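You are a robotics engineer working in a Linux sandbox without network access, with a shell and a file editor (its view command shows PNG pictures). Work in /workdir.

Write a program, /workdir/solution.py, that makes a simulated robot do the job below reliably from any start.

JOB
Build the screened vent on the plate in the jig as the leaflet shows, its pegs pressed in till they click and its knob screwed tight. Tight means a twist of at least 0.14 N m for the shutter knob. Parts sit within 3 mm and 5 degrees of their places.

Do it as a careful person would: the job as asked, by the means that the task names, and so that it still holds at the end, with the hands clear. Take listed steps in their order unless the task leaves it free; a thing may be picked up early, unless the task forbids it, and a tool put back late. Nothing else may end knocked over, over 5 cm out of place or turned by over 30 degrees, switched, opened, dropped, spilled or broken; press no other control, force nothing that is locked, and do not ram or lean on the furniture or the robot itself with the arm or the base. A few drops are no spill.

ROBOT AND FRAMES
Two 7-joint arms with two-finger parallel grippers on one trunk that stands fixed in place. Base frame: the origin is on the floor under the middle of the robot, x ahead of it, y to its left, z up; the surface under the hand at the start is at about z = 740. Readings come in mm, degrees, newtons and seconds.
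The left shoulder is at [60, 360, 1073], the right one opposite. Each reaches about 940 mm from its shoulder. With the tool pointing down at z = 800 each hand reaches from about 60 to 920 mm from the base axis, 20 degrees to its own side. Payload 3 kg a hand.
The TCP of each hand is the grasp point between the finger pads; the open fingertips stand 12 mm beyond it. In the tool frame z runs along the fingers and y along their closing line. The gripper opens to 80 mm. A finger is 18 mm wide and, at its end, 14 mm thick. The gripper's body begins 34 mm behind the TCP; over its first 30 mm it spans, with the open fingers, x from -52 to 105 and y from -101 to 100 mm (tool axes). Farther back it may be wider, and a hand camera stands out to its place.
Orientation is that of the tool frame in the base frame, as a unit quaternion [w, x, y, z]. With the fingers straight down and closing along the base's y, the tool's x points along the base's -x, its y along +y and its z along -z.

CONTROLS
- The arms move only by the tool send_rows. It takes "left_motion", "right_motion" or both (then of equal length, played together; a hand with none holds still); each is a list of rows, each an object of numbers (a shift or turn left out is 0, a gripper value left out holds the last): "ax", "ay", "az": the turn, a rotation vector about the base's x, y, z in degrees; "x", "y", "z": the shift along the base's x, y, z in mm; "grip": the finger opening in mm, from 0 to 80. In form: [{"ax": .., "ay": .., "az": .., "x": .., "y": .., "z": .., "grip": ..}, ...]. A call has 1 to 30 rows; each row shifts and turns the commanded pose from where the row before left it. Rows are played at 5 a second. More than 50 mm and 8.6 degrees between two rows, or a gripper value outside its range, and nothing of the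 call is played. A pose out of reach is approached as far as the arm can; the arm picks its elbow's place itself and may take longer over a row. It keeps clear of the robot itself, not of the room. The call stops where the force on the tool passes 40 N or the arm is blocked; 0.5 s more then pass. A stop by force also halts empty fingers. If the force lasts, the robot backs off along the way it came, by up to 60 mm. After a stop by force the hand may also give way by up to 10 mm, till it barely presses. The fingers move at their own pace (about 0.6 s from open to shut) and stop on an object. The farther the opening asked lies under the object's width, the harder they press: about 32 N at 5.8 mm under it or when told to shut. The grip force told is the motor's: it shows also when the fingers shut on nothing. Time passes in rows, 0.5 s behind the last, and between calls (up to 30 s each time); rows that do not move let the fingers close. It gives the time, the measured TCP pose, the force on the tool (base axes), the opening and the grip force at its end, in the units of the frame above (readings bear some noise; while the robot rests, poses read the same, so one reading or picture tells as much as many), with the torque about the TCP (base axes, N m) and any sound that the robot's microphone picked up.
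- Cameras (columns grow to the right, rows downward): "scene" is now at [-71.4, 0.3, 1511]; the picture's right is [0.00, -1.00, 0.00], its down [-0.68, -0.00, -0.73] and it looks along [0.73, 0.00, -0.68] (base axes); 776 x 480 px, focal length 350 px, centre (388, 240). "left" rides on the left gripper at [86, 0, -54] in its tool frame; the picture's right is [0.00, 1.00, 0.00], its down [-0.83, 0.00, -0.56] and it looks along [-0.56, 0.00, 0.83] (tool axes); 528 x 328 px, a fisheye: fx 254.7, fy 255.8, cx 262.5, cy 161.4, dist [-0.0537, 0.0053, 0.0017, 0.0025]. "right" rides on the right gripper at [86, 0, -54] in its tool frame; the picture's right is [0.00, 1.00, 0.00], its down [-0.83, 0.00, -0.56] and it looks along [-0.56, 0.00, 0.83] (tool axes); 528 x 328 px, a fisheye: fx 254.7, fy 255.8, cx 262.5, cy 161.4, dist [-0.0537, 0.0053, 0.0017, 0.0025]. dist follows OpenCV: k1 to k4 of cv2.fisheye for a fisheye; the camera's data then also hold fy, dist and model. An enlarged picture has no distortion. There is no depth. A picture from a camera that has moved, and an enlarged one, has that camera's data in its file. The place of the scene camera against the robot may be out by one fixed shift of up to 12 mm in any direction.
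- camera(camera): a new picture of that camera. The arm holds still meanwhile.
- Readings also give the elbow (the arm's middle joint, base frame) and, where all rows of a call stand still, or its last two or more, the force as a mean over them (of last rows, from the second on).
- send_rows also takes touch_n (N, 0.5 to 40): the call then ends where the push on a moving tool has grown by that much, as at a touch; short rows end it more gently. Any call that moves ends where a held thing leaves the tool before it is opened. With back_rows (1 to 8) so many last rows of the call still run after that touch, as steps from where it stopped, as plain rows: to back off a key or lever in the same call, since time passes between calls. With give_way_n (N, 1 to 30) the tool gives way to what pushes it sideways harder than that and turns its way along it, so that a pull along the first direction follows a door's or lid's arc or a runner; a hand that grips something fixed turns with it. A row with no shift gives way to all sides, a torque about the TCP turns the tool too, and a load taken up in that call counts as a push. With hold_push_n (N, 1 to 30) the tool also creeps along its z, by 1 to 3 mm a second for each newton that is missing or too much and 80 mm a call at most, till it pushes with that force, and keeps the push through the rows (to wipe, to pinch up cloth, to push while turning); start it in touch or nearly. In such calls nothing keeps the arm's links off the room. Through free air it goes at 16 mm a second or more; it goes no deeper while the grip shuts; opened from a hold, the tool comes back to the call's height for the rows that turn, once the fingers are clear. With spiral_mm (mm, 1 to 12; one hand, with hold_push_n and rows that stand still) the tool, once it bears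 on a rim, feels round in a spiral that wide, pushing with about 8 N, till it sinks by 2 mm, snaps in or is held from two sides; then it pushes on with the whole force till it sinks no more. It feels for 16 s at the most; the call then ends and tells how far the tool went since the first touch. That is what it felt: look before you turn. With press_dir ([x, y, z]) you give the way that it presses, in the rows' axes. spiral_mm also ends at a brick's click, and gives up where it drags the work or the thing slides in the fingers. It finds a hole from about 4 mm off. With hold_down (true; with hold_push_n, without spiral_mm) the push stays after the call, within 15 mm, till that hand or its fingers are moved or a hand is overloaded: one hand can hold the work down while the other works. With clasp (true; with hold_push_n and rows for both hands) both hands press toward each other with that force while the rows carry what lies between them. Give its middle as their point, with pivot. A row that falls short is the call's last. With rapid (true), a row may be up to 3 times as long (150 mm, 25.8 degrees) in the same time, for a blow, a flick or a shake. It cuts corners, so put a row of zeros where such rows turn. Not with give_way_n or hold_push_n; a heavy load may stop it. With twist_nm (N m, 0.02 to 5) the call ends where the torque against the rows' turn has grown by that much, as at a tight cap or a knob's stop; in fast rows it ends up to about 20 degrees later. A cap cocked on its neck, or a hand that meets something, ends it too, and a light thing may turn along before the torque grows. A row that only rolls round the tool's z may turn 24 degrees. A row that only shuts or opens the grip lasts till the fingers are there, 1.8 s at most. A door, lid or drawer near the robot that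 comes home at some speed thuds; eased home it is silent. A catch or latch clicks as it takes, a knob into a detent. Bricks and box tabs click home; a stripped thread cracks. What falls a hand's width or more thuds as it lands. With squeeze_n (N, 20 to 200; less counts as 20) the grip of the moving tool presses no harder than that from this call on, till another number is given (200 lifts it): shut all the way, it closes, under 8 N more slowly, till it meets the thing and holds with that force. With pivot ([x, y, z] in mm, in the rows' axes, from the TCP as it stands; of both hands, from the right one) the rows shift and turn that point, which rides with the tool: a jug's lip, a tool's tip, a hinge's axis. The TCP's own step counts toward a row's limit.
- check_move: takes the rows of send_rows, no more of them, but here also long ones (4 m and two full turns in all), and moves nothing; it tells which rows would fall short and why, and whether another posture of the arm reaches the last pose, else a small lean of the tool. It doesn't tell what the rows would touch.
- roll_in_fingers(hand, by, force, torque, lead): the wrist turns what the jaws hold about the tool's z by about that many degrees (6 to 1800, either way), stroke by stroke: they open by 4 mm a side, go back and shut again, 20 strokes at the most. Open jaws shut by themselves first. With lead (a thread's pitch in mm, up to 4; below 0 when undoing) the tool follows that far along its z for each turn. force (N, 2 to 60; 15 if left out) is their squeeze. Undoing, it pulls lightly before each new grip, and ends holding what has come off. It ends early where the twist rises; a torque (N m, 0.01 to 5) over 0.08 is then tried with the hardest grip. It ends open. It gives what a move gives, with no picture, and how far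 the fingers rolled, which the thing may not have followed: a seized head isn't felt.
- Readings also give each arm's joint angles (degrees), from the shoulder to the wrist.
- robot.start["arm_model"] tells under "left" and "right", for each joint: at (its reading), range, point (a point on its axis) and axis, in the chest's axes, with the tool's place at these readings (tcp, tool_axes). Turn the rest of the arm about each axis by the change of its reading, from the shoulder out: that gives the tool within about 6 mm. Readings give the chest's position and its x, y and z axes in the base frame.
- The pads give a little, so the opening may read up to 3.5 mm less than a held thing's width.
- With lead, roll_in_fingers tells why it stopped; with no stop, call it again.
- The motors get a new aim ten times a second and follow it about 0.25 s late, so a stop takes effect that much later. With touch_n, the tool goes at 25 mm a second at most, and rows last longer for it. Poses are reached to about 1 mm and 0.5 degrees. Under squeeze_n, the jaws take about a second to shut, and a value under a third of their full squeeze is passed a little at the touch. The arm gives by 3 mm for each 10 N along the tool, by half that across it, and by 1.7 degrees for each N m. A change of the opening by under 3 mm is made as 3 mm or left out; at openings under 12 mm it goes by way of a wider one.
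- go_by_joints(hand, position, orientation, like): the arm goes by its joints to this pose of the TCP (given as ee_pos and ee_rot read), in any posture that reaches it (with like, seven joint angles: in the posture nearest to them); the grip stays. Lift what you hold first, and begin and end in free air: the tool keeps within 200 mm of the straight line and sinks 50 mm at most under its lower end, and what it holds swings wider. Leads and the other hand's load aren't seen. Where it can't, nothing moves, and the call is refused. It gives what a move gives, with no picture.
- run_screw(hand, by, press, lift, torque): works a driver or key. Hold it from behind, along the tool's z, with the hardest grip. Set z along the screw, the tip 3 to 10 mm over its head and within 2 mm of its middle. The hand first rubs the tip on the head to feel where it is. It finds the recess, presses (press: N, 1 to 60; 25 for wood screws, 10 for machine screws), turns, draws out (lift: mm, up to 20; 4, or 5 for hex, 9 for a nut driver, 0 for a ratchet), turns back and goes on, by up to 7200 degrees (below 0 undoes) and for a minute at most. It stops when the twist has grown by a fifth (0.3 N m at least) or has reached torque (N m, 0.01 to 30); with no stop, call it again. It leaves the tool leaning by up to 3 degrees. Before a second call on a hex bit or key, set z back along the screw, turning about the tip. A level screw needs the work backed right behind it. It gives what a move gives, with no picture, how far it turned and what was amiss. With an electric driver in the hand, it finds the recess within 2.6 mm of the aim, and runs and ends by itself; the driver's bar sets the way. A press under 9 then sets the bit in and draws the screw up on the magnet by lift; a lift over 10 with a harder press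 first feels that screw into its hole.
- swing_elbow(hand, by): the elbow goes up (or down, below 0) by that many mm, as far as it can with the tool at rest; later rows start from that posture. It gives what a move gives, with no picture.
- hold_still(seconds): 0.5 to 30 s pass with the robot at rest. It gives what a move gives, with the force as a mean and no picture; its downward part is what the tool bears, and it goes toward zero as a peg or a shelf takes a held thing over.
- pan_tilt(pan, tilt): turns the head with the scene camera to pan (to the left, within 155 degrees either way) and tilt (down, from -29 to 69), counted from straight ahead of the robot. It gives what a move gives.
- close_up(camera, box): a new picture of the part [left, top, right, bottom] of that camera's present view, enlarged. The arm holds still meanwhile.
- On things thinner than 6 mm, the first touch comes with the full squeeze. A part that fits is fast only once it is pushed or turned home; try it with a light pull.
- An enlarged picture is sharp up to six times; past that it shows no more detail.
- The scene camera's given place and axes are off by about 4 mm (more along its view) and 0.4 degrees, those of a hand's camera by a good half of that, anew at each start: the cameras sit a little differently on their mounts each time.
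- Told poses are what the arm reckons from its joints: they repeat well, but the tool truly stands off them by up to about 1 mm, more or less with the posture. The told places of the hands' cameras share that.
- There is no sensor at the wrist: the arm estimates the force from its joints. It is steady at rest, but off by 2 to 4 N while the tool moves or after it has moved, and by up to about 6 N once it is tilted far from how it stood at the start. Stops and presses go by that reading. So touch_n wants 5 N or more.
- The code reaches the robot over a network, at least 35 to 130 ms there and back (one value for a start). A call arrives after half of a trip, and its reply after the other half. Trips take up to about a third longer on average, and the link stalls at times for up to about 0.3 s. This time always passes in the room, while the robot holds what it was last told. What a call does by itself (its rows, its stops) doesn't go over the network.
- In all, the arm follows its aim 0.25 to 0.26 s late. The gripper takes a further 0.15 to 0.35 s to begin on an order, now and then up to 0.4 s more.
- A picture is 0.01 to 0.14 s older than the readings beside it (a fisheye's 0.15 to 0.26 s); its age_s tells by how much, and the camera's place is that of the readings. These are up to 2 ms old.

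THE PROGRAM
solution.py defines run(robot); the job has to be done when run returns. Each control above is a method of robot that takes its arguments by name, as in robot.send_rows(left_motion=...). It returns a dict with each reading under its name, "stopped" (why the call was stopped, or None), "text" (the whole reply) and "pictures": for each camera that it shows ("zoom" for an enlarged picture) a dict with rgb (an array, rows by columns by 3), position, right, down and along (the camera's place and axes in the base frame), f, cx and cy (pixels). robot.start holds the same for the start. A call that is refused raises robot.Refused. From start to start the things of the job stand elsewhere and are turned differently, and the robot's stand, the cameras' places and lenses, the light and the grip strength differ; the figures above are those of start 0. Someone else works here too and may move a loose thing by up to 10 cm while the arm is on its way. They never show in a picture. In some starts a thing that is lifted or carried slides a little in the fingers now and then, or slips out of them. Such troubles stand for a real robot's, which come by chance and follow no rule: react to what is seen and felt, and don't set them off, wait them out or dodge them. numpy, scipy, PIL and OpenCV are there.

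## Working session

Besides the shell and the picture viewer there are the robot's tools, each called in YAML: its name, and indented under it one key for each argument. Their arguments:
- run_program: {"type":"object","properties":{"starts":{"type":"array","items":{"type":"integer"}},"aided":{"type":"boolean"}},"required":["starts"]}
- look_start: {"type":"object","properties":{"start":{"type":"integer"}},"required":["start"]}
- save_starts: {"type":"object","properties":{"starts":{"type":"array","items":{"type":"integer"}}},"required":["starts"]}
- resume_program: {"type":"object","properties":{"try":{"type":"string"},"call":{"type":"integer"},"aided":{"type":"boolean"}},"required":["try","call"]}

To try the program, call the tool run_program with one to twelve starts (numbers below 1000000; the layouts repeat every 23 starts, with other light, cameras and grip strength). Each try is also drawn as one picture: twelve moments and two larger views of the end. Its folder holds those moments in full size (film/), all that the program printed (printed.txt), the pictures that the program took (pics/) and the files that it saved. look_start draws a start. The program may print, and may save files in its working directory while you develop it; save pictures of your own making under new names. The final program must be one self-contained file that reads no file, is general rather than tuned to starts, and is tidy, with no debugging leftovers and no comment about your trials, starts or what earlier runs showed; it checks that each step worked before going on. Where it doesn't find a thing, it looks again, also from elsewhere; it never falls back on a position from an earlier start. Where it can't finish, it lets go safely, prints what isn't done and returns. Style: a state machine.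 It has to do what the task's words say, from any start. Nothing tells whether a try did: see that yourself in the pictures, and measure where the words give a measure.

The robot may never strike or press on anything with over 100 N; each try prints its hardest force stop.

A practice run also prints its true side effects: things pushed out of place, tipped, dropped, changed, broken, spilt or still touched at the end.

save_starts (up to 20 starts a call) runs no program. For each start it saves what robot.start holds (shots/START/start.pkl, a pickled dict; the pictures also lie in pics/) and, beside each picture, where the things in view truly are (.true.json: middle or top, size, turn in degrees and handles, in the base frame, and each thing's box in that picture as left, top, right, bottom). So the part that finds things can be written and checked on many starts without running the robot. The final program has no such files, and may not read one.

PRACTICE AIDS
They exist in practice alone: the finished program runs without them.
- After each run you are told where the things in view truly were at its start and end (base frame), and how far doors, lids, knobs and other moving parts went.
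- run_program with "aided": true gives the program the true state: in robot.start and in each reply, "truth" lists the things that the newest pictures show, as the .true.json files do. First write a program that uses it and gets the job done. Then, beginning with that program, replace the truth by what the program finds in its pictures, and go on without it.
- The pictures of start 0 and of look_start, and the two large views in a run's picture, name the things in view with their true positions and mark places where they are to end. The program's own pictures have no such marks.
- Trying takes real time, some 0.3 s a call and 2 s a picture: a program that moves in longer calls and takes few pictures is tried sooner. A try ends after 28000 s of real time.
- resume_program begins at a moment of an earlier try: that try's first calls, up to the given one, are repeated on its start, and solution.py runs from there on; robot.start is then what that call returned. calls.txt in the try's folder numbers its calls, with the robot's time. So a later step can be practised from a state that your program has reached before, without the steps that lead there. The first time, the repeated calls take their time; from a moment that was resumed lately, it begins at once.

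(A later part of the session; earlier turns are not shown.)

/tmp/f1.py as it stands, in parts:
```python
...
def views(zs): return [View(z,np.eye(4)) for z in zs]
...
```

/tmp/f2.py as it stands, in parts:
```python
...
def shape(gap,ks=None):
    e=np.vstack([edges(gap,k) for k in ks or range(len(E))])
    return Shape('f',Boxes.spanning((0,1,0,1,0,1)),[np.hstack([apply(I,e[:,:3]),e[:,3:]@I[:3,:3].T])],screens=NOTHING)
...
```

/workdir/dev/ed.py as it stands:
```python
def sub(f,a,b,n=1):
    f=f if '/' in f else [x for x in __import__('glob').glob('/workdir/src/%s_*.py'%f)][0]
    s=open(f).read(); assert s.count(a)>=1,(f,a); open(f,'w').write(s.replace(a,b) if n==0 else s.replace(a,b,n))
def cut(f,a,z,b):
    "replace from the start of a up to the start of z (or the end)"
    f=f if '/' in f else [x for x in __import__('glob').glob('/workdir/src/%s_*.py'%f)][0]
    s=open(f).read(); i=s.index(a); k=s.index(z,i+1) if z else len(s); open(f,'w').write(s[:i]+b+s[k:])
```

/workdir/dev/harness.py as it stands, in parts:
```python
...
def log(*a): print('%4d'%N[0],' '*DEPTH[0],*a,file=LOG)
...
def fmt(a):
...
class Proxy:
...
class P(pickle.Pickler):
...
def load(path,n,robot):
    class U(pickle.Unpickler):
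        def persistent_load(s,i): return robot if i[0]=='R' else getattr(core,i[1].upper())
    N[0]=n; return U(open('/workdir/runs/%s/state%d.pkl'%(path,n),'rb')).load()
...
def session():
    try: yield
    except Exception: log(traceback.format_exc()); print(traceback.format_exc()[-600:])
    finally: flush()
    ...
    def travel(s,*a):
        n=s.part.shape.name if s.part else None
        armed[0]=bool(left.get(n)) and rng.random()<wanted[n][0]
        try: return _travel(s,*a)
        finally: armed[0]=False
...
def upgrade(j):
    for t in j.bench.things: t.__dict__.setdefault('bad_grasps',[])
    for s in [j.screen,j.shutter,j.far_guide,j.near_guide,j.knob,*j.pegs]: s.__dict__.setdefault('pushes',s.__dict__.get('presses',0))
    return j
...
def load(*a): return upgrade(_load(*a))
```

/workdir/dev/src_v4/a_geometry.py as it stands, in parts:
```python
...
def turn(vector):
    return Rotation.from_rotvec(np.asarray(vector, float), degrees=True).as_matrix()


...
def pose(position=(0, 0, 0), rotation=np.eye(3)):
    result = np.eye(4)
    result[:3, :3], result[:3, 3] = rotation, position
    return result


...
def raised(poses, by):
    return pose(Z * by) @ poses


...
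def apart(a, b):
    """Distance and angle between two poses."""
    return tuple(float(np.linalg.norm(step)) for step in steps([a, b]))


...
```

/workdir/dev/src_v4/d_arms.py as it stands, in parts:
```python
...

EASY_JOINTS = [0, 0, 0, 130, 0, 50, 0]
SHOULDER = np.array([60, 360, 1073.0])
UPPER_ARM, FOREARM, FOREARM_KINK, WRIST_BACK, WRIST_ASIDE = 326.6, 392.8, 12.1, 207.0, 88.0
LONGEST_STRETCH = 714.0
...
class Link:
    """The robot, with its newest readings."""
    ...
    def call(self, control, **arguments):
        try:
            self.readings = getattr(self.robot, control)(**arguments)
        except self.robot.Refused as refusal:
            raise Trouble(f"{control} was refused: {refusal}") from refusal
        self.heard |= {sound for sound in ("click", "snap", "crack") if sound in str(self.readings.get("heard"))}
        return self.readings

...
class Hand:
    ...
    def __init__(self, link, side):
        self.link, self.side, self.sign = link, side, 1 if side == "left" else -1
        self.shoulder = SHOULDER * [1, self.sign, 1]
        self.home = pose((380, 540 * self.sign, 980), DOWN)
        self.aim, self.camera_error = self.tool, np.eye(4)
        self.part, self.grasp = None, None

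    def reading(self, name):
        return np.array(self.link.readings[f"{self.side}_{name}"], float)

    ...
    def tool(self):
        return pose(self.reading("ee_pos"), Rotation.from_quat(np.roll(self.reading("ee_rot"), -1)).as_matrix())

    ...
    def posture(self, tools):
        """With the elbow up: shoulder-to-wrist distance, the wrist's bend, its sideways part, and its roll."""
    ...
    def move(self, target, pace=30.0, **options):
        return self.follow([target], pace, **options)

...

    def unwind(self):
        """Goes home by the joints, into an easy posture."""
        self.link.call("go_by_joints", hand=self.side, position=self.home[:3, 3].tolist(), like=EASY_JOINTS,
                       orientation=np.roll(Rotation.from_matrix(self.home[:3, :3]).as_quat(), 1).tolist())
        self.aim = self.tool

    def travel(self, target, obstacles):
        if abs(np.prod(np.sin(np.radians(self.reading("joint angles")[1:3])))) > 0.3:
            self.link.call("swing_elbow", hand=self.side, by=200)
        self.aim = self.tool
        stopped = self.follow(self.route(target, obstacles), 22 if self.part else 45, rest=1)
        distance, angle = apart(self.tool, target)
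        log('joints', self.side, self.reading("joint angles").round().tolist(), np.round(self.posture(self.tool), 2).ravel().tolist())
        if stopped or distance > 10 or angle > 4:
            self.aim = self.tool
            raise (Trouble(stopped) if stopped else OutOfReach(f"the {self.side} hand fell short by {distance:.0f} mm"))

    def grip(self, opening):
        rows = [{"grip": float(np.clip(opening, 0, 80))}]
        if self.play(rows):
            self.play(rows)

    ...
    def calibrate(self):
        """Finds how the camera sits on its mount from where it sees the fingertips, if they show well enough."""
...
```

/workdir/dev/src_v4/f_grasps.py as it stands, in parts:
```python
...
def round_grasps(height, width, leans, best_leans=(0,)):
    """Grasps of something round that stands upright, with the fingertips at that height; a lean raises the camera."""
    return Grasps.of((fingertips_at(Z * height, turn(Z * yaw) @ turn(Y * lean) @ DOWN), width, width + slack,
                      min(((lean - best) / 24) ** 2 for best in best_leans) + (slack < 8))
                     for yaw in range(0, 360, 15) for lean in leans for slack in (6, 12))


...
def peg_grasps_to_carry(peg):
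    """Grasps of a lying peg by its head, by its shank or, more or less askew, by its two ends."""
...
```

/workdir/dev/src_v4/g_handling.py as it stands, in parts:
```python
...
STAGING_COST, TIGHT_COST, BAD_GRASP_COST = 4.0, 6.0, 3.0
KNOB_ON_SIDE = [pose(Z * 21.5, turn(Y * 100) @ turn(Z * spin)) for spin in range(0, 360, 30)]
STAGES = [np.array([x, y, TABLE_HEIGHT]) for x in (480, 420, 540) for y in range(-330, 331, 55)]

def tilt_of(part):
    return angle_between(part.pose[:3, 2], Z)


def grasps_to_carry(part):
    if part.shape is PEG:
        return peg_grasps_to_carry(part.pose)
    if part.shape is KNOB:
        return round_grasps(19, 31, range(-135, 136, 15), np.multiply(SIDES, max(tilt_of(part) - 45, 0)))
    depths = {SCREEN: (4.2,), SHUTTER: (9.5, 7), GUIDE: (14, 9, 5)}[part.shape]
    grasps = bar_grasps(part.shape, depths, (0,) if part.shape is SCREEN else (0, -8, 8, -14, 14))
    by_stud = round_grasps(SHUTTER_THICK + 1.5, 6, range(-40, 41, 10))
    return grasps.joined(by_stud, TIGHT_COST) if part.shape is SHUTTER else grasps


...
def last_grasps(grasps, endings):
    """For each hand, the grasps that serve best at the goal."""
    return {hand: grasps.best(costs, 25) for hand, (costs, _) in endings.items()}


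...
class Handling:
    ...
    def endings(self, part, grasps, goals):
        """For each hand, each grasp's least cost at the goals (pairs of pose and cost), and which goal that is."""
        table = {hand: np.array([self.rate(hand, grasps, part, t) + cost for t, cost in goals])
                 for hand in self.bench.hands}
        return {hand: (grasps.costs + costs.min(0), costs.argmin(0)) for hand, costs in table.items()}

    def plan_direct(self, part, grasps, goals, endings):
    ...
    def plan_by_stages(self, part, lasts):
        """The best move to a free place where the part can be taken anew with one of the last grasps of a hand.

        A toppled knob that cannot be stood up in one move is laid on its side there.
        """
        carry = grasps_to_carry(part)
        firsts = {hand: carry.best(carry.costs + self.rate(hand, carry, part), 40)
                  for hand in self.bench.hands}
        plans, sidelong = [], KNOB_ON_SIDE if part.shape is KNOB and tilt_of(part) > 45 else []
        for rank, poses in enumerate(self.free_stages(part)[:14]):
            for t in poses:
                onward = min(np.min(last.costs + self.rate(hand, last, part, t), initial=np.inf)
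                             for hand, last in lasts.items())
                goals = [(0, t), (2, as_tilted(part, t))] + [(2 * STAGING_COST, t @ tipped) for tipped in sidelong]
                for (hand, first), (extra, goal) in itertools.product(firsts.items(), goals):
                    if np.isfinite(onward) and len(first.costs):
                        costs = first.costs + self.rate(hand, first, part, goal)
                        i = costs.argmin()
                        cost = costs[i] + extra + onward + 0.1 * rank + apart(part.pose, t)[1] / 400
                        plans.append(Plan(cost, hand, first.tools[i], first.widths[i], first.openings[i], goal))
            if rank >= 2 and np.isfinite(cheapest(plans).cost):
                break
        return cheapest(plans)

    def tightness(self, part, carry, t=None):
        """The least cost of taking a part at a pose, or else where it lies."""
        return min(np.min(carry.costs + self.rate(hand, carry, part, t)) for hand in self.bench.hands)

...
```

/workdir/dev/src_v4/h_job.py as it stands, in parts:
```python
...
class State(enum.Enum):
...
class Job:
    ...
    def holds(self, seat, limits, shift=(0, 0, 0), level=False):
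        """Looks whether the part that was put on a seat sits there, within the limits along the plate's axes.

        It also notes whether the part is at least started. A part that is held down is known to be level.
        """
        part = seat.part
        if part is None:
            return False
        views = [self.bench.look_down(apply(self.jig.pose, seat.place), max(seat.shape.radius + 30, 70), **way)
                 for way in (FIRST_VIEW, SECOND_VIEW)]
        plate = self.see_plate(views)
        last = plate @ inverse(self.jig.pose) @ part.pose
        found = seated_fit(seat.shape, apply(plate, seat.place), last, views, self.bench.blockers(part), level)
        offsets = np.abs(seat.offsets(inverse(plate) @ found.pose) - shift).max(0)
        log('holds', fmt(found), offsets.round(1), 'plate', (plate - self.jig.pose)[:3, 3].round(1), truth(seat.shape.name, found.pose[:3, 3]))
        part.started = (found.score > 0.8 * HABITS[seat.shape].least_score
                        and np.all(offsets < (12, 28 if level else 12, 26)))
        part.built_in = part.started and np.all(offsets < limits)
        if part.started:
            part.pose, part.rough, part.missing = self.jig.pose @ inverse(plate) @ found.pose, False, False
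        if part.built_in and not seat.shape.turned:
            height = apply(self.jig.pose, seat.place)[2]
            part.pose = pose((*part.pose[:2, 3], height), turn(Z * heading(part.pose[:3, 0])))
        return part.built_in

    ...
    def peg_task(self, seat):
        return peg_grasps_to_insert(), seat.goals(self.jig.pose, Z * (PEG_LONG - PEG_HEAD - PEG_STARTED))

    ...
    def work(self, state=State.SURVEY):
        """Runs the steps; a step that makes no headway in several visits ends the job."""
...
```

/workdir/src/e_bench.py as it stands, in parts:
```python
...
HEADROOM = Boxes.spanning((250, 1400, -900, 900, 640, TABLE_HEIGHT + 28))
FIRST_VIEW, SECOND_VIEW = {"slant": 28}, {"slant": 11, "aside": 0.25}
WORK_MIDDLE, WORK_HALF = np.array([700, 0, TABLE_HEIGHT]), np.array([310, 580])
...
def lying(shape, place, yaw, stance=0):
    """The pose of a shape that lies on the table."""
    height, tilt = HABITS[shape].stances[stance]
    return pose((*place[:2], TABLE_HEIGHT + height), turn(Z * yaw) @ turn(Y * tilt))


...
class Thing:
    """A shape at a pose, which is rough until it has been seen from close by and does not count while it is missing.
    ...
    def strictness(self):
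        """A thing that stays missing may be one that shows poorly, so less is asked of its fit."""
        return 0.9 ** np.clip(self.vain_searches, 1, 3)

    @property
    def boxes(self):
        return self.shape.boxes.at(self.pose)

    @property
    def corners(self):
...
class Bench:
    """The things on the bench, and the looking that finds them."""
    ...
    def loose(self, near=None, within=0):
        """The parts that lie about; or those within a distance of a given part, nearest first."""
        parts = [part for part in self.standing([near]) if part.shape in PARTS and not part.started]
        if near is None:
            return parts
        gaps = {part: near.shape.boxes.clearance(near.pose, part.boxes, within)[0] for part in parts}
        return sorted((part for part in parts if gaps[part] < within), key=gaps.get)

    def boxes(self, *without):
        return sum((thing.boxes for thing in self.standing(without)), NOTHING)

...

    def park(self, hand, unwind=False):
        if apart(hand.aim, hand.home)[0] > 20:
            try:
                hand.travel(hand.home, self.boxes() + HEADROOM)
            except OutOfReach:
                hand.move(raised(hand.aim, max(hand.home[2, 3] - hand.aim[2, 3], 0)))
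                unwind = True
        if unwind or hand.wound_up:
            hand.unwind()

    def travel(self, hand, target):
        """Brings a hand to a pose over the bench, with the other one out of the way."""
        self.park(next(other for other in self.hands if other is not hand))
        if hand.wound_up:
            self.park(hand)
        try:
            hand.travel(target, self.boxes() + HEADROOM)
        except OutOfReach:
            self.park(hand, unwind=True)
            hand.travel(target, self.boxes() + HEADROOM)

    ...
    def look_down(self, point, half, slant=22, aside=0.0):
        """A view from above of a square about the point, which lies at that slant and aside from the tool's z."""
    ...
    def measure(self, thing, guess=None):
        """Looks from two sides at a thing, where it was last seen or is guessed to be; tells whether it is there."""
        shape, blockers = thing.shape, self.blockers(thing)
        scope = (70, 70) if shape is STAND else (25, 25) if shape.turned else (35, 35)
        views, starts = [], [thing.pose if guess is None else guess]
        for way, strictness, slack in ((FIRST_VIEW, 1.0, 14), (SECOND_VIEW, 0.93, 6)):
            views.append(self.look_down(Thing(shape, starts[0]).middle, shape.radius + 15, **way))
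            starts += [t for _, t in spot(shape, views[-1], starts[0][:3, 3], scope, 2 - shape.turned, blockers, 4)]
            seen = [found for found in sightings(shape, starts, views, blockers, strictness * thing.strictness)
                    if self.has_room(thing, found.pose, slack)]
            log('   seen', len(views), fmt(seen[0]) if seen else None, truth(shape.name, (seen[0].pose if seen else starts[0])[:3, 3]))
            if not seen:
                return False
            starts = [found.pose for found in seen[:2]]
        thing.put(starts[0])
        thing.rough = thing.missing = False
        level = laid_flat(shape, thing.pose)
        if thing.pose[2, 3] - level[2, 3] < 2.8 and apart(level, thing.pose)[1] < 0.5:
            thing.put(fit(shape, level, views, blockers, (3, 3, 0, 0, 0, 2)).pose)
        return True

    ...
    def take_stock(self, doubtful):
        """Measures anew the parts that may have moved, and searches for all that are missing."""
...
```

```bash
cd /workdir && cat > /tmp/w/e4.py <<'E'
from ed import *
cut('d','''    def unwind(self):''','''    def travel(self, target, obstacles):''','''    def unwind(self):
        """Goes by the joints into an easy posture, at the first of the free places that the arm finds a way to."""
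        for place in np.multiply(FREE_PLACES, (1, self.sign, 1)).tolist():
            with contextlib.suppress(Trouble):
                self.link.call("go_by_joints", hand=self.side, position=place, orientation=[0, 0, 1, 0],
                               like=EASY_JOINTS)
                break
        self.aim = self.tool

''')
sub('d','''EASY_JOINTS = [0, 0, 0, 130, 0, 50, 0]
''','''EASY_JOINTS = [0, 0, 0, 130, 0, 50, 0]
FREE_PLACES = (380, 540, 980), (500, 360, 1000), (560, 460, 940), (470, 300, 1080), (620, 360, 1020), (540, 260, 920)
''')
sub('d','self.home = pose((380, 540 * self.sign, 980), DOWN)','self.home = pose(np.multiply(FREE_PLACES[0], (1, self.sign, 1)), DOWN)')
cut('e','''    def park(self, hand, unwind=False):''','''    def travel(self, hand, target):''','''    def park(self, hand, unwind=False):
        """Brings a hand home, in an easy posture."""
        for _ in range(3):
            if apart(hand.aim, hand.home)[0] > 20:
                try:
                    hand.travel(hand.home, self.boxes() + HEADROOM)
                except OutOfReach:
                    hand.move(raised(hand.aim, max(hand.home[2, 3] - hand.aim[2, 3], 0)))
                    unwind = True
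            if not (unwind or hand.wound_up):
                return
            hand.unwind()
            unwind = False

''')
sub('e','''        return 0.9 ** np.clip(self.vain_searches, 1, 3)
''','''        return 0.9 ** np.clip(self.vain_searches, 1, 3)

    @property
    def viewing_side(self):
        """It may also have been seen from its shaded side, so each search looks from another one."""
        return (0, -0.35, 0.3)[self.vain_searches % 3]
''')
sub('e','''        for way, strictness, slack in ((FIRST_VIEW, 1.0, 14), (SECOND_VIEW, 0.93, 6)):
            views.append(self.look_down(Thing(shape, starts[0]).middle, shape.radius + 15, **way))
''','''        for (slant, aside), strictness, slack in zip(TWO_VIEWS, (1.0, 0.93), (14, 6)):
            middle = Thing(shape, starts[0]).middle
            views.append(self.look_down(middle, shape.radius + 15, slant, aside + thing.viewing_side))
''')
sub('e','FIRST_VIEW, SECOND_VIEW = {"slant": 28}, {"slant": 11, "aside": 0.25}','TWO_VIEWS = (28, 0.0), (11, 0.25)')
sub('h','''max(seat.shape.radius + 30, 70), **way)
                 for way in (FIRST_VIEW, SECOND_VIEW)]''','''max(seat.shape.radius + 30, 70), slant, aside)
                 for slant, aside in TWO_VIEWS]''')
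sub('g','''KNOB_ON_SIDE = [pose(Z * 21.5, turn(Y * 100) @ turn(Z * spin)) for spin in range(0, 360, 30)]
''','''ON_SIDE = {KNOB: pose(Z * 21.5, turn(Y * 100)), PEG: pose(-X, turn(Y * 38))}
''')
sub('g','''def grasps_to_carry(part):
    if part.shape is PEG:
        return peg_grasps_to_carry(part.pose)
''','''def upset(part):
    """Whether a knob has fallen over, or a peg stands on its head."""
    return part.shape.turned and tilt_of(part) > HABITS[part.shape].stances[0][1] + 45


def grasps_to_carry(part):
    if part.shape is PEG:
        return round_grasps(-26, 8, range(140, 221, 10), (150, 210)) if upset(part) else peg_grasps_to_carry(part.pose)
''')
sub('g','''        A toppled knob that cannot be stood up in one move is laid on its side there.''','''        An upset part that cannot be righted in one move is laid on its side there.''')
sub('g','''        plans, sidelong = [], KNOB_ON_SIDE if part.shape is KNOB and tilt_of(part) > 45 else []
''','''        sidelong = [ON_SIDE[part.shape] @ pose(rotation=turn(Z * spin)) for spin in range(0, 360, 30) if upset(part)]
        plans = []
''')
E
PYTHONPATH=dev python /tmp/w/e4.py; grep -n "FIRST_VIEW\|SECOND_VIEW" src/*.py dev/*.py | grep -v sol_v; grep "STATE" runs/037_start64/log.txt | tr '\n' ' '; sed -n 1095,1104p runs/050_start202/calls.txt; cat > /tmp/w/t16.py <<'E'
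import sys,time; sys.path.insert(0,'/workdir/dev')
from harness import *
j=load('037_start64',76,None); H=j.handling; B=j.bench
p=B.all(PEG)[0]; g,goals=j.peg_task(j.pegs[2])
for xy in ((602,359),(475,231),(880,-100),(700,220),(420,0),(900,300)):
    p.pose=lying(PEG,xy,17,1); t0=time.time()
    e=H.endings(p,g,goals)
    print(xy,'%.1f'%H.tightness(p,grasps_to_carry(p)),'%.1f'%H.plan_direct(p,g,goals,e).cost,fmt(H.plan_by_stages(p,last_grasps(g,e))),'%.0fs'%(time.time()-t0))
E
cd /tmp/w; python t16.py
```

```text
   0  STATE SURVEY   76  STATE SCREEN  100  STATE SCREEN  107  STATE SHUTTER  128  STATE SHUTTER  135  STATE CLEAR  154  STATE CLEAR  174  STATE CLEAR  174  STATE FAR_GUIDE  204  STATE FAR_GUIDE  211  STATE NEAR_GUIDE  270  STATE NEAR_GUIDE  335  STATE NEAR_GUIDE  340  STATE PEGS  365  STATE PEGS  376  STATE PEGS  382  STATE PEGS  403  STATE PEGS  414  STATE PEGS  419  STATE PEGS  439  STATE PEGS  451  STATE PEGS  457  STATE PEGS  479  STATE PEGS  490  STATE PEGS  495  STATE PEGS  495  STATE KNOB  525  STATE KNOB  534  STATE TIGHTEN  659  STATE CHECK  675  STATE CHECK 1095 2325.5 s close_up
1096 2327.7 s send_rows
1097 2327.8 s close_up
1098 2330.2 s send_rows
1099 2330.2 s close_up
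1100 2333.1 s send_rows
1101 2333.1 s close_up
1102 2335.6 s send_rows
1103 2335.6 s close_up
1104 2339.0 s send_rows
(602, 359) 0.0 inf Plan 8.5 left g<-3.5 0.0 -25.4 y-180.0 z[0.5, -0.0, 0.87]> op20 goal<479.9 164.9 749.0 y30.0 z[0.75, 0.43, -0.5]> 1s
(475, 231) 0.0 inf Plan 8.5 left g<-3.5 0.0 -25.4 y-180.0 z[0.5, -0.0, 0.87]> op20 goal<479.9 109.9 749.0 y30.0 z[0.75, 0.43, -0.5]> 2s
(880, -100) 0.0 inf Plan 8.5 right g<3.4 0.9 -25.4 y-165.0 z[-0.48, -0.13, 0.87]> op20 goal<480.0 -55.1 749.0 y-90.0 z[0.0, 0.87, -0.5]> 1s
(700, 220) 0.0 inf Plan 8.5 left g<-1.7 3.0 -25.4 y-240.0 z[0.25, -0.43, 0.87]> op20 goal<479.9 109.9 749.0 y-10.9 z[0.75, 0.43, -0.5]> 2s
(420, 0) 0.0 inf Plan 8.5 left g<-3.4 -0.9 -25.4 y-165.0 z[0.48, 0.13, 0.87]> op20 goal<479.9 -0.1 749.0 y30.0 z[0.75, 0.43, -0.5]> 2s
(900, 300) 0.0 inf Plan 8.6 left g<3.5 -0.0 -25.4 y-180.0 z[-0.5, 0.0, 0.87]> op20 goal<480.0 165.1 749.0 y90.0 z[-0.0, -0.87, -0.5]> 1s
```

```bash
cd /workdir && cat > solution.py <<'E'
import sys; sys.path.insert(0,'/workdir/dev')
from harness import *
def run(robot):
  with session():
    j=load('037_start64',419,Proxy(robot)); B=j.bench; B.link.readings=robot.start
    for h in B.hands: h.aim=h.tool
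    for h in B.hands: B.park(h); h.grip(80); h.calibrate()
    for p in B.all(PEG):
        if not p.built_in: p.missing=True
    for t in B.things: log(fmt(t),t.missing,t.built_in)
    B.take_stock(B.loose())
    Job.fit_knob=lambda j: State.DONE
    j.work(State.PEGS)
E
```

```text
(no output)
```

resume_program:
  try: "050_start202"
  call: 1101
  aided: true

```text
start 202: the program ran to its end; ended at 2396 s after 36 calls; force stops 0; side effects: none; picture: runs/052_start202/film.png
truly, at the start (base frame, mm): insect screen middle [810.0, 288.0, 756.0], turned 0.0 degrees; slotted shutter middle [879.0, 409.0, 761.0], turned 6.0 degrees; rebated guide middle [791.0, -118.0, 749.0], turned 2.0 degrees; rebated guide middle [845.0, -188.0, 749.0], turned 176.0 degrees; headed peg middle [693.0, 370.0, 747.0], turned 122.0 degrees; headed peg middle [823.0, 236.0, 749.0], turned -83.0 degrees; headed peg middle [655.0, -44.0, 747.0], turned -96.0 degrees; headed peg middle [624.0, 164.0, 747.0], turned 131.0 degrees; shutter knob middle [749.0, -292.0, 758.0], turned -68.0 degrees
truly, at the end (base frame, mm): insect screen middle [810.0, 70.0, 765.0], turned -90.0 degrees; slotted shutter middle [811.0, 70.0, 779.0], turned -90.0 degrees; rebated guide middle [850.0, 70.0, 777.0], turned -90.0 degrees; rebated guide middle [771.0, 70.0, 777.0], turned 90.0 degrees; headed peg middle [602.0, 359.0, 761.0], turned 115.0 degrees; headed peg middle [475.0, 231.0, 761.0], turned 165.0 degrees; headed peg middle [853.0, -15.0, 777.0], turned -132.0 degrees; headed peg middle [853.0, 155.0, 777.0], turned 111.0 degrees; shutter knob middle [749.0, -292.0, 758.0], turned -68.0 degrees; vent plate middle [810.0, 70.0, 760.0], turned -90.0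 degrees
^^^
  File "/workdir/dev/harness.py", line 46, in g
    try: r=f(*a,**k)
           ~^^^^^^^^
  File "/workdir/src/g_handling.py", line 252, in pick
    seen = self.see_thing(view, part, part.pose)
  File "/workdir/dev/harness.py", line 46, in g
    try: r=f(*a,**k)
           ~^^^^^^^^
  File "/workdir/src/g_handling.py", line 212, in see_thing
    return fit(thing.shape, expected, [view], self.bench.blockers(thing, *thing.members) + held, freedom)
                                                                          ^^^^^^^^^^^^^
AttributeError: 'Thing' object has no attribute 'members'
```

```bash
cd /workdir && W=170 dev/lg 052 | head -40; sed -i "s/for t in j.bench.things: t.__dict__.setdefault('bad_grasps',\[\])/for t in j.bench.things: t.__dict__.setdefault('bad_grasps',[]); t.__dict__.setdefault('members',()); t.__dict__.setdefault('vain_searches',0)/" dev/harness.py; grep -n "members" dev/harness.py
```

```text
 421 > go_by_joints left 0 {'hand': 'left', 'position': [380, 540, 980], 'orientation': [0, 0, 1, 0], 'like': [0, 0, 0, 130, 0, 50, 0]} [380.0, 540.2, 980.2] F [-1.6, 0.3
 422 calibrate left
 424 calibrated 0.76
 425 calibrate right
 427 calibrated 0.78
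 427 jig<809.3 70.7 768.0 y-0.1> False False
 427 rack<670.2 100.2 740.0 y89.9> False False
 427 screen<809.5 71.2 762.5 y-90.0> False True
 427 shutter<809.3 70.5 767.7 y-90.2> False True
 427 stand<809.6 330.4 740.0 y90.0> False False
 427 leaflet<1028.5 -5.7 740.0 y-6.7> False False
 427 guide<769.7 70.8 768.0 y89.9> False True
 427 guide<848.7 70.5 768.0 y-90.3> False True
 427 knob<749.3 -291.8 739.2 y-0.8 z[-0.0, -0.02, 1.0]> False False
 427 peg<707.0 368.3 748.0 y-2.6 z[0.99, -0.04, 0.14]> True False
 427 peg<620.0 149.8 748.0 y-103.8 z[-0.24, -0.96, 0.14]> True False
 427 peg<852.5 -14.5 791.8 y-0.1> False True
 427 peg<852.1 155.3 791.7 y-0.0> False True
 427 take_stock [knob<749.3 -291.8 739.2 y-0.8 z[-0.0, -0.02, 1.0]>]
 429 seen 1 Fit 0.73/0.76 <748.7 -291.0 740.3 y0.0> [749.0, -292.0, 758.0] yaw-68.0 tilt0 [740.0, 777.0]
 431 seen 2 Fit 0.67/0.68 <748.8 -291.2 740.0 y-0.8> [749.0, -292.0, 758.0] yaw-68.0 tilt0 [740.0, 777.0]
 440 measure peg<707.0 368.3 748.0 y-2.6 z[0.99, -0.04, 0.14]> <490.1 212.5 746.0 y0.0 z[0.01, 0.01, -1.0]>
 442 seen 1 Fit 0.40/0.40 <473.4 230.6 744.6 y0.0 z[-0.0, 0.0, -1.0]> [475.0, 231.0, 761.0] yaw165.0 tilt180 [740.0, 782.0]
 444 seen 2 Fit 0.42/0.45 <474.4 230.4 746.9 y-0.0 z[-0.0, -0.0, -1.0]> [475.0, 231.0, 761.0] yaw165.0 tilt180 [740.0, 782.0]
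 444 measure peg<620.0 149.8 748.0 y-103.8 z[-0.24, -0.96, 0.14]> <611.3 338.1 748.0 y-153.7 z[-0.89, -0.44, 0.11]>
 446 seen 1 Fit 0.42/0.45 <601.3 358.9 747.1 y-0.0 z[-0.0, -0.0, -1.0]> [602.0, 359.0, 761.0] yaw115.0 tilt180 [740.0, 782.0]
 448 seen 2 Fit 0.46/0.48 <601.8 358.9 748.1 y0.0 z[-0.0, -0.0, -1.0]> [602.0, 359.0, 761.0] yaw115.0 tilt180 [740.0, 782.0]
 448 STATE PEGS
 448 = plan_direct Plan inf left g<-5.8 0.0 2.5 y-180.0 z[0.87, 0.0, -0.5]> op22 goal<766.2 -14.3 808.0 y9.9> 
 448 = plan_direct Plan inf left g<-5.8 0.0 2.5 y-180.0 z[0.87, 0.0, -0.5]> op22 goal<766.2 -14.3 808.0 y9.9> 
 450 seen 1 Fit 0.42/0.45 <473.7 230.6 746.1 y-0.0 z[-0.0, -0.0, -1.0]> [475.0, 231.0, 761.0] yaw165.0 tilt180 [740.0, 782.0]
 452 seen 2 Fit 0.43/0.45 <474.8 230.7 748.5 y0.0 z[-0.0, -0.0, -1.0]> [475.0, 231.0, 761.0] yaw165.0 tilt180 [740.0, 782.0]
 452 tight 0.0
 452 = plan_direct Plan inf left g<-5.8 0.0 2.5 y-180.0 z[0.87, 0.0, -0.5]> op22 goal<766.2 -14.3 808.0 y9.9> 
 452 = plan_by_stages Plan 8.5 right g<3.4 -0.9 -25.4 y-15.0 z[-0.48, 0.13, 0.87]> op20 goal<479.9 110.0 749.0 y-180.0 z[0.87, 0.0, -0.5]> 
 452 pick peg<474.2 230.0 746.0 y0.0 z[0.0, -0.0, -1.0]> Plan 8.5 right g<3.4 -0.9 -25.4 y-15.0 z[-0.48, 0.13, 0.87]> op20 goal<479.9 110.0 749.0 y-180.0 z[0.87, 0.0, -0.
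 455 Traceback (most recent call last):
 File "/workdir/dev/harness.py", line 83, in session
 File "solution.py", line 13, in run
 File "/workdir/src/h_job.py", line 457, in work
138:    for t in j.bench.things: t.__dict__.setdefault('bad_grasps',[]); t.__dict__.setdefault('members',()); t.__dict__.setdefault('vain_searches',0)
```

resume_program:
  try: "050_start202"
  call: 1101
  aided: true

```text
start 202: the program ran to its end; ended at 2647 s after 152 calls; force stops 0; side effects: none; picture: runs/053_start202/film.png
truly, at the start (base frame, mm): insect screen middle [810.0, 288.0, 756.0], turned 0.0 degrees; slotted shutter middle [879.0, 409.0, 761.0], turned 6.0 degrees; rebated guide middle [791.0, -118.0, 749.0], turned 2.0 degrees; rebated guide middle [845.0, -188.0, 749.0], turned 176.0 degrees; headed peg middle [693.0, 370.0, 747.0], turned 122.0 degrees; headed peg middle [823.0, 236.0, 749.0], turned -83.0 degrees; headed peg middle [655.0, -44.0, 747.0], turned -96.0 degrees; headed peg middle [624.0, 164.0, 747.0], turned 131.0 degrees; shutter knob middle [749.0, -292.0, 758.0], turned -68.0 degrees
truly, at the end (base frame, mm): insect screen middle [810.0, 70.0, 765.0], turned -90.0 degrees; slotted shutter middle [811.0, 70.0, 779.0], turned -90.0 degrees; rebated guide middle [850.0, 70.0, 777.0], turned -90.0 degrees; rebated guide middle [771.0, 70.0, 777.0], turned 90.0 degrees; headed peg middle [767.0, 155.0, 777.0], turned 109.0 degrees; headed peg middle [767.0, -15.0, 777.0], turned -138.0 degrees; headed peg middle [853.0, -15.0, 777.0], turned -132.0 degrees; headed peg middle [853.0, 155.0, 777.0], turned 111.0 degrees; shutter knob middle [749.0, -292.0, 758.0], turned -68.0 degrees
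the pegs: stopped in row 15 (left hand): the held thing left the tool; the commanded pose is now the measured one
The vent is built.
```

```bash
cd /workdir && W=170 dev/lg 053 452 | grep -v -E "plan_direct|tight|> (left|right)" | head -70
```

```text
 452 seen 2 Fit 0.48/0.51 <474.6 230.6 747.0 y-0.0 z[-0.0, -0.0, -1.0]> [475.0, 231.0, 761.0] yaw165.0 tilt180 [740.0, 782.0]
 452 = plan_by_stages Plan 8.5 right g<3.4 -0.9 -25.4 y-15.0 z[-0.48, 0.13, 0.87]> op20 goal<479.9 110.0 749.0 y-180.0 z[0.87, 0.0, -0.5]> 
 452 pick peg<474.4 230.5 746.0 y-0.0 z[-0.0, -0.0, -1.0]> Plan 8.5 right g<3.4 -0.9 -25.4 y-15.0 z[-0.48, 0.13, 0.87]> op20 goal<479.9 110.0 749.0 y-180.0 z[0.87, 0.0, -
 455 = see_thing Fit 0.40/0.45 <475.3 231.1 746.9 y-0.0 z[-0.0, -0.0, -1.0]> 
 461 held Fit 0.61/0.62 <474.9 231.1 772.3 y-0.1 z[-0.0, 0.0, -1.0]> moved <-0.1 0.0 -0.3 y0.0>
 461 set_down Plan 8.5 right g<3.4 -0.9 -25.4 y-15.0 z[-0.48, 0.13, 0.87]> op20 goal<479.9 110.0 749.0 y-180.0 z[0.87, 0.0, -0.5]>
 466 let_go right
 472 seen 1 Fit 0.61/0.63 <466.9 107.2 747.3 y-5.1 z[0.99, -0.09, 0.14]> [453.0, 108.0, 747.0] yaw-107.0 tilt82 [733.0, 761.0]
 474 seen 2 Fit 0.54/0.56 <468.3 106.8 750.5 y-5.0 z[0.99, -0.09, 0.14]> [453.0, 108.0, 747.0] yaw-107.0 tilt82 [733.0, 761.0]
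 474 pick peg<467.4 106.2 748.0 y-5.0 z[0.99, -0.09, 0.14]> Plan 0.2 left g<-5.8 0.0 3.1 y-180.0 z[0.81, 0.0, -0.59]> op26 goal<766.2 -14.3 808.0 y9.9>
 476 = see_thing Fit 0.40/0.40 <465.4 106.7 748.5 y-5.3 z[0.99, -0.09, 0.14]> 
 482 held Fit 0.29/0.39 <464.1 107.0 773.5 y-5.1 z[0.99, -0.09, 0.15]> moved <0.2 -0.0 0.1 y-0.0>
 484 held Fit 0.39/0.50 <744.3 -18.5 833.5 y9.9> moved <-0.1 -0.1 -0.0 y0.0>
 484 = see_thing Fit 0.77/0.80 <770.4 69.4 768.1 y89.8> 
 484 = see_thing Fit 0.77/0.80 <770.4 69.4 768.1 y89.8> 
 484 = see_thing Fit 0.16/0.56 <770.4 75.1 768.1 y89.9> 
 487 height -1.3
 487 let_go left
 489 STATE PEGS
 496 holds Fit 0.48/0.50 <765.5 -12.7 808.4 y0.0> [ 0.5 2. 16.2] plate [-1.3 -0.4 0.3] [767.0, -15.0, 795.0] yaw-138.0 tilt0 [773.0, 816.0]
 496 plan_at <766.2 -14.3 798.5 y0.0> [peg<766.7 -12.3 808.2 y-0.1>]
 500 KEYS {'stopped': None, 'clock': 2497.3, 'head pan, tilt': [4.2, 42.8], 'heard': 'snap'}
 500 pressed [767.8 -13.7 811.2] {'snap'}
 501 STATE PEGS
 506 holds Fit 0.77/0.83 <766.6 -14.4 791.1 y0.0> [0.2 0.3 0.6] plate [-0.3 -0.2 -0.2] [767.0, -15.0, 777.0] yaw-138.0 tilt0 [756.0, 799.0]
 506 STATE PEGS
 511 seen 1 Fit 0.43/0.46 <601.2 358.8 746.8 y0.0 z[-0.0, -0.0, -1.0]> [602.0, 359.0, 761.0] yaw115.0 tilt180 [740.0, 782.0]
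 513 seen 2 Fit 0.44/0.46 <601.0 358.7 746.3 y0.0 z[-0.0, -0.0, -1.0]> [602.0, 359.0, 761.0] yaw115.0 tilt180 [740.0, 782.0]
 513 = plan_by_stages Plan 8.5 left g<-3.4 0.9 -25.4 y-195.0 z[0.48, -0.13, 0.87]> op20 goal<479.9 164.9 749.0 y13.9 z[0.75, 0.43, -0.5]> 
 513 pick peg<601.0 358.6 746.0 y0.0 z[-0.0, -0.0, -1.0]> Plan 8.5 left g<-3.4 0.9 -25.4 y-195.0 z[0.48, -0.13, 0.87]> op20 goal<479.9 164.9 749.0 y13.9 z[0.75, 0.43, -0.
 515 = see_thing Fit 0.41/0.44 <600.8 358.7 746.6 y0.0 z[0.0, 0.0, -1.0]> 
 521 held Fit 0.49/0.50 <599.3 359.2 771.5 y-0.2 z[-0.0, 0.0, -1.0]> moved <0.0 -0.1 -0.2 y-0.0>
 521 set_down Plan 8.5 left g<-3.4 0.9 -25.4 y-195.0 z[0.48, -0.13, 0.87]> op20 goal<479.9 164.9 749.0 y13.9 z[0.75, 0.43, -0.5]>
 522 TROUBLE stopped in row 15 (left hand): the held thing left the tool; the commanded pose is now the measured one
 523 take_stock [knob<748.7 -291.0 740.0 y-0.0>, peg<479.5 165.2 746.0 y13.5 z[0.75, 0.42, -0.5]>]
 526 seen 1 Fit 0.75/0.78 <748.3 -291.6 739.6 y-0.0> [749.0, -292.0, 758.0] yaw-68.0 tilt0 [740.0, 777.0]
 528 seen 2 Fit 0.63/0.65 <748.5 -291.7 740.9 y0.0> [749.0, -292.0, 758.0] yaw-68.0 tilt0 [740.0, 777.0]
 533 seen 1 Fit 0.59/0.63 <461.4 173.2 747.3 y29.2 z[0.86, 0.48, 0.14]> [450.0, 166.0, 747.0] yaw118.0 tilt82 [735.0, 758.0]
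 535 seen 2 Fit 0.45/0.50 <462.8 172.9 750.0 y29.4 z[0.86, 0.49, 0.14]> [450.0, 166.0, 747.0] yaw118.0 tilt82 [735.0, 758.0]
 535 STATE PEGS
 537 seen 1 Fit 0.56/0.62 <461.4 172.9 747.6 y29.1 z[0.87, 0.48, 0.14]> [450.0, 166.0, 747.0] yaw118.0 tilt82 [735.0, 758.0]
 539 seen 2 Fit 0.51/0.55 <461.9 172.8 748.8 y29.2 z[0.86, 0.48, 0.14]> [450.0, 166.0, 747.0] yaw118.0 tilt82 [735.0, 758.0]
 539 pick peg<461.6 172.7 748.0 y29.2 z[0.86, 0.48, 0.14]> Plan 0.2 left g<-5.8 0.0 3.1 y-180.0 z[0.81, 0.0, -0.59]> op26 goal<766.5 155.7 808.0 y29.9>
 541 = see_thing Fit 0.40/0.41 <460.4 171.5 748.3 y28.5 z[0.87, 0.47, 0.14]> 
 547 held Fit 0.25/0.27 <458.6 171.1 775.6 y28.3 z[0.87, 0.47, 0.14]> moved <-2.8 0.1 -1.0 y-0.0>
 549 held Fit 0.43/0.56 <747.5 145.4 833.4 y29.6> moved <0.7 -0.2 0.2 y0.0>
 549 = see_thing Fit 0.69/0.69 <770.1 69.1 768.0 y90.0> 
 549 = see_thing Fit 0.70/0.69 <770.1 69.1 768.0 y90.0> 
 549 = see_thing Fit 0.15/0.33 <770.1 77.6 768.0 y89.9> 
 552 height 0.6
 552 let_go left
 554 STATE PEGS
 560 holds Fit 0.68/0.70 <767.1 154.7 809.5 y0.0> [ 0.5 0. 17.5] plate [ 0.1 -1. -0. ] [767.0, 155.0, 795.0] yaw109.0 tilt1 [774.0, 816.0]
 560 plan_at <766.5 155.7 798.5 y0.0> [peg<767.0 155.7 809.5 y-0.0>]
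 564 pressed [767.4 155.4 811.4] {'snap'}
 565 STATE PEGS
 570 holds Fit 0.76/0.80 <766.7 154.8 791.8 y0.0> [0.1 0.1 0.4] plate [ 0.1 -0.9 0.3] [767.0, 155.0, 777.0] yaw109.0 tilt0 [756.0, 799.0]
 570 STATE PEGS
 570 STATE KNOB
```

```bash
cd /workdir && cat > solution.py <<'E'
import sys; sys.path.insert(0,'/workdir/dev')
from harness import *
def run(robot):
  with session():
    B=Bench(Link(Proxy(robot))); h=B.hands[0]
    B.park(h,unwind=True); print(h.tool[:3,3].round(),h.reading('joint angles'))
E
```

```text
(no output)
```

resume_program:
  try: "050_start206"
  call: 663

```text
start 206: the program ran to its end; ended at 1392 s after 0 calls; force stops 0; side effects: wj vent peg0 is still touched; picture: runs/054_start206/film.png
truly, at the start (base frame, mm): insect screen middle [810.0, 238.0, 756.0], turned 0.0 degrees; slotted shutter middle [840.0, 366.0, 763.0], turned 54.0 degrees; rebated guide middle [802.0, -168.0, 749.0], turned 1.0 degrees; rebated guide middle [808.0, -268.0, 749.0], turned 14.0 degrees; headed peg middle [602.0, 14.0, 747.0], turned -95.0 degrees; headed peg middle [623.0, -63.0, 747.0], turned 124.0 degrees; headed peg middle [605.0, -133.0, 747.0], turned 31.0 degrees; headed peg middle [698.0, 70.0, 747.0], turned 165.0 degrees; shutter knob middle [678.0, -83.0, 758.0], turned 16.0 degrees; vent plate middle [810.0, 20.0, 760.0], turned -90.0 degrees
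truly, at the end (base frame, mm): insect screen middle [810.0, 20.0, 765.0], turned -90.0 degrees; slotted shutter middle [811.0, 20.0, 779.0], turned -90.0 degrees; rebated guide middle [850.0, 20.0, 777.0], turned -90.0 degrees; rebated guide middle [771.0, 20.0, 777.0], turned 90.0 degrees; headed peg middle [388.0, 538.0, 880.0], turned -26.0 degrees; headed peg middle [767.0, -65.0, 777.0], turned -152.0 degrees; headed peg middle [853.0, -65.0, 777.0], turned -143.0 degrees; headed peg middle [853.0, 105.0, 777.0], turned -79.0 degrees; shutter knob middle [478.0, -56.0, 758.0], turned 18.0 degrees
Traceback (most recent call last):
  File "/workdir/dev/harness.py", line 83, in session
    try: yield
         ^^^^^
  File "solution.py", line 5, in run
    B=Bench(Link(Proxy(robot))); h=B.hands[0]
  File "/workdir/src/e_bench.py", line 140, in __init__
    self.scene_camera = camera_pose(link.lenses["scene"])
                                    ~~~~~~~~~~~^^^^^^^^^
KeyError: 'scene'
```

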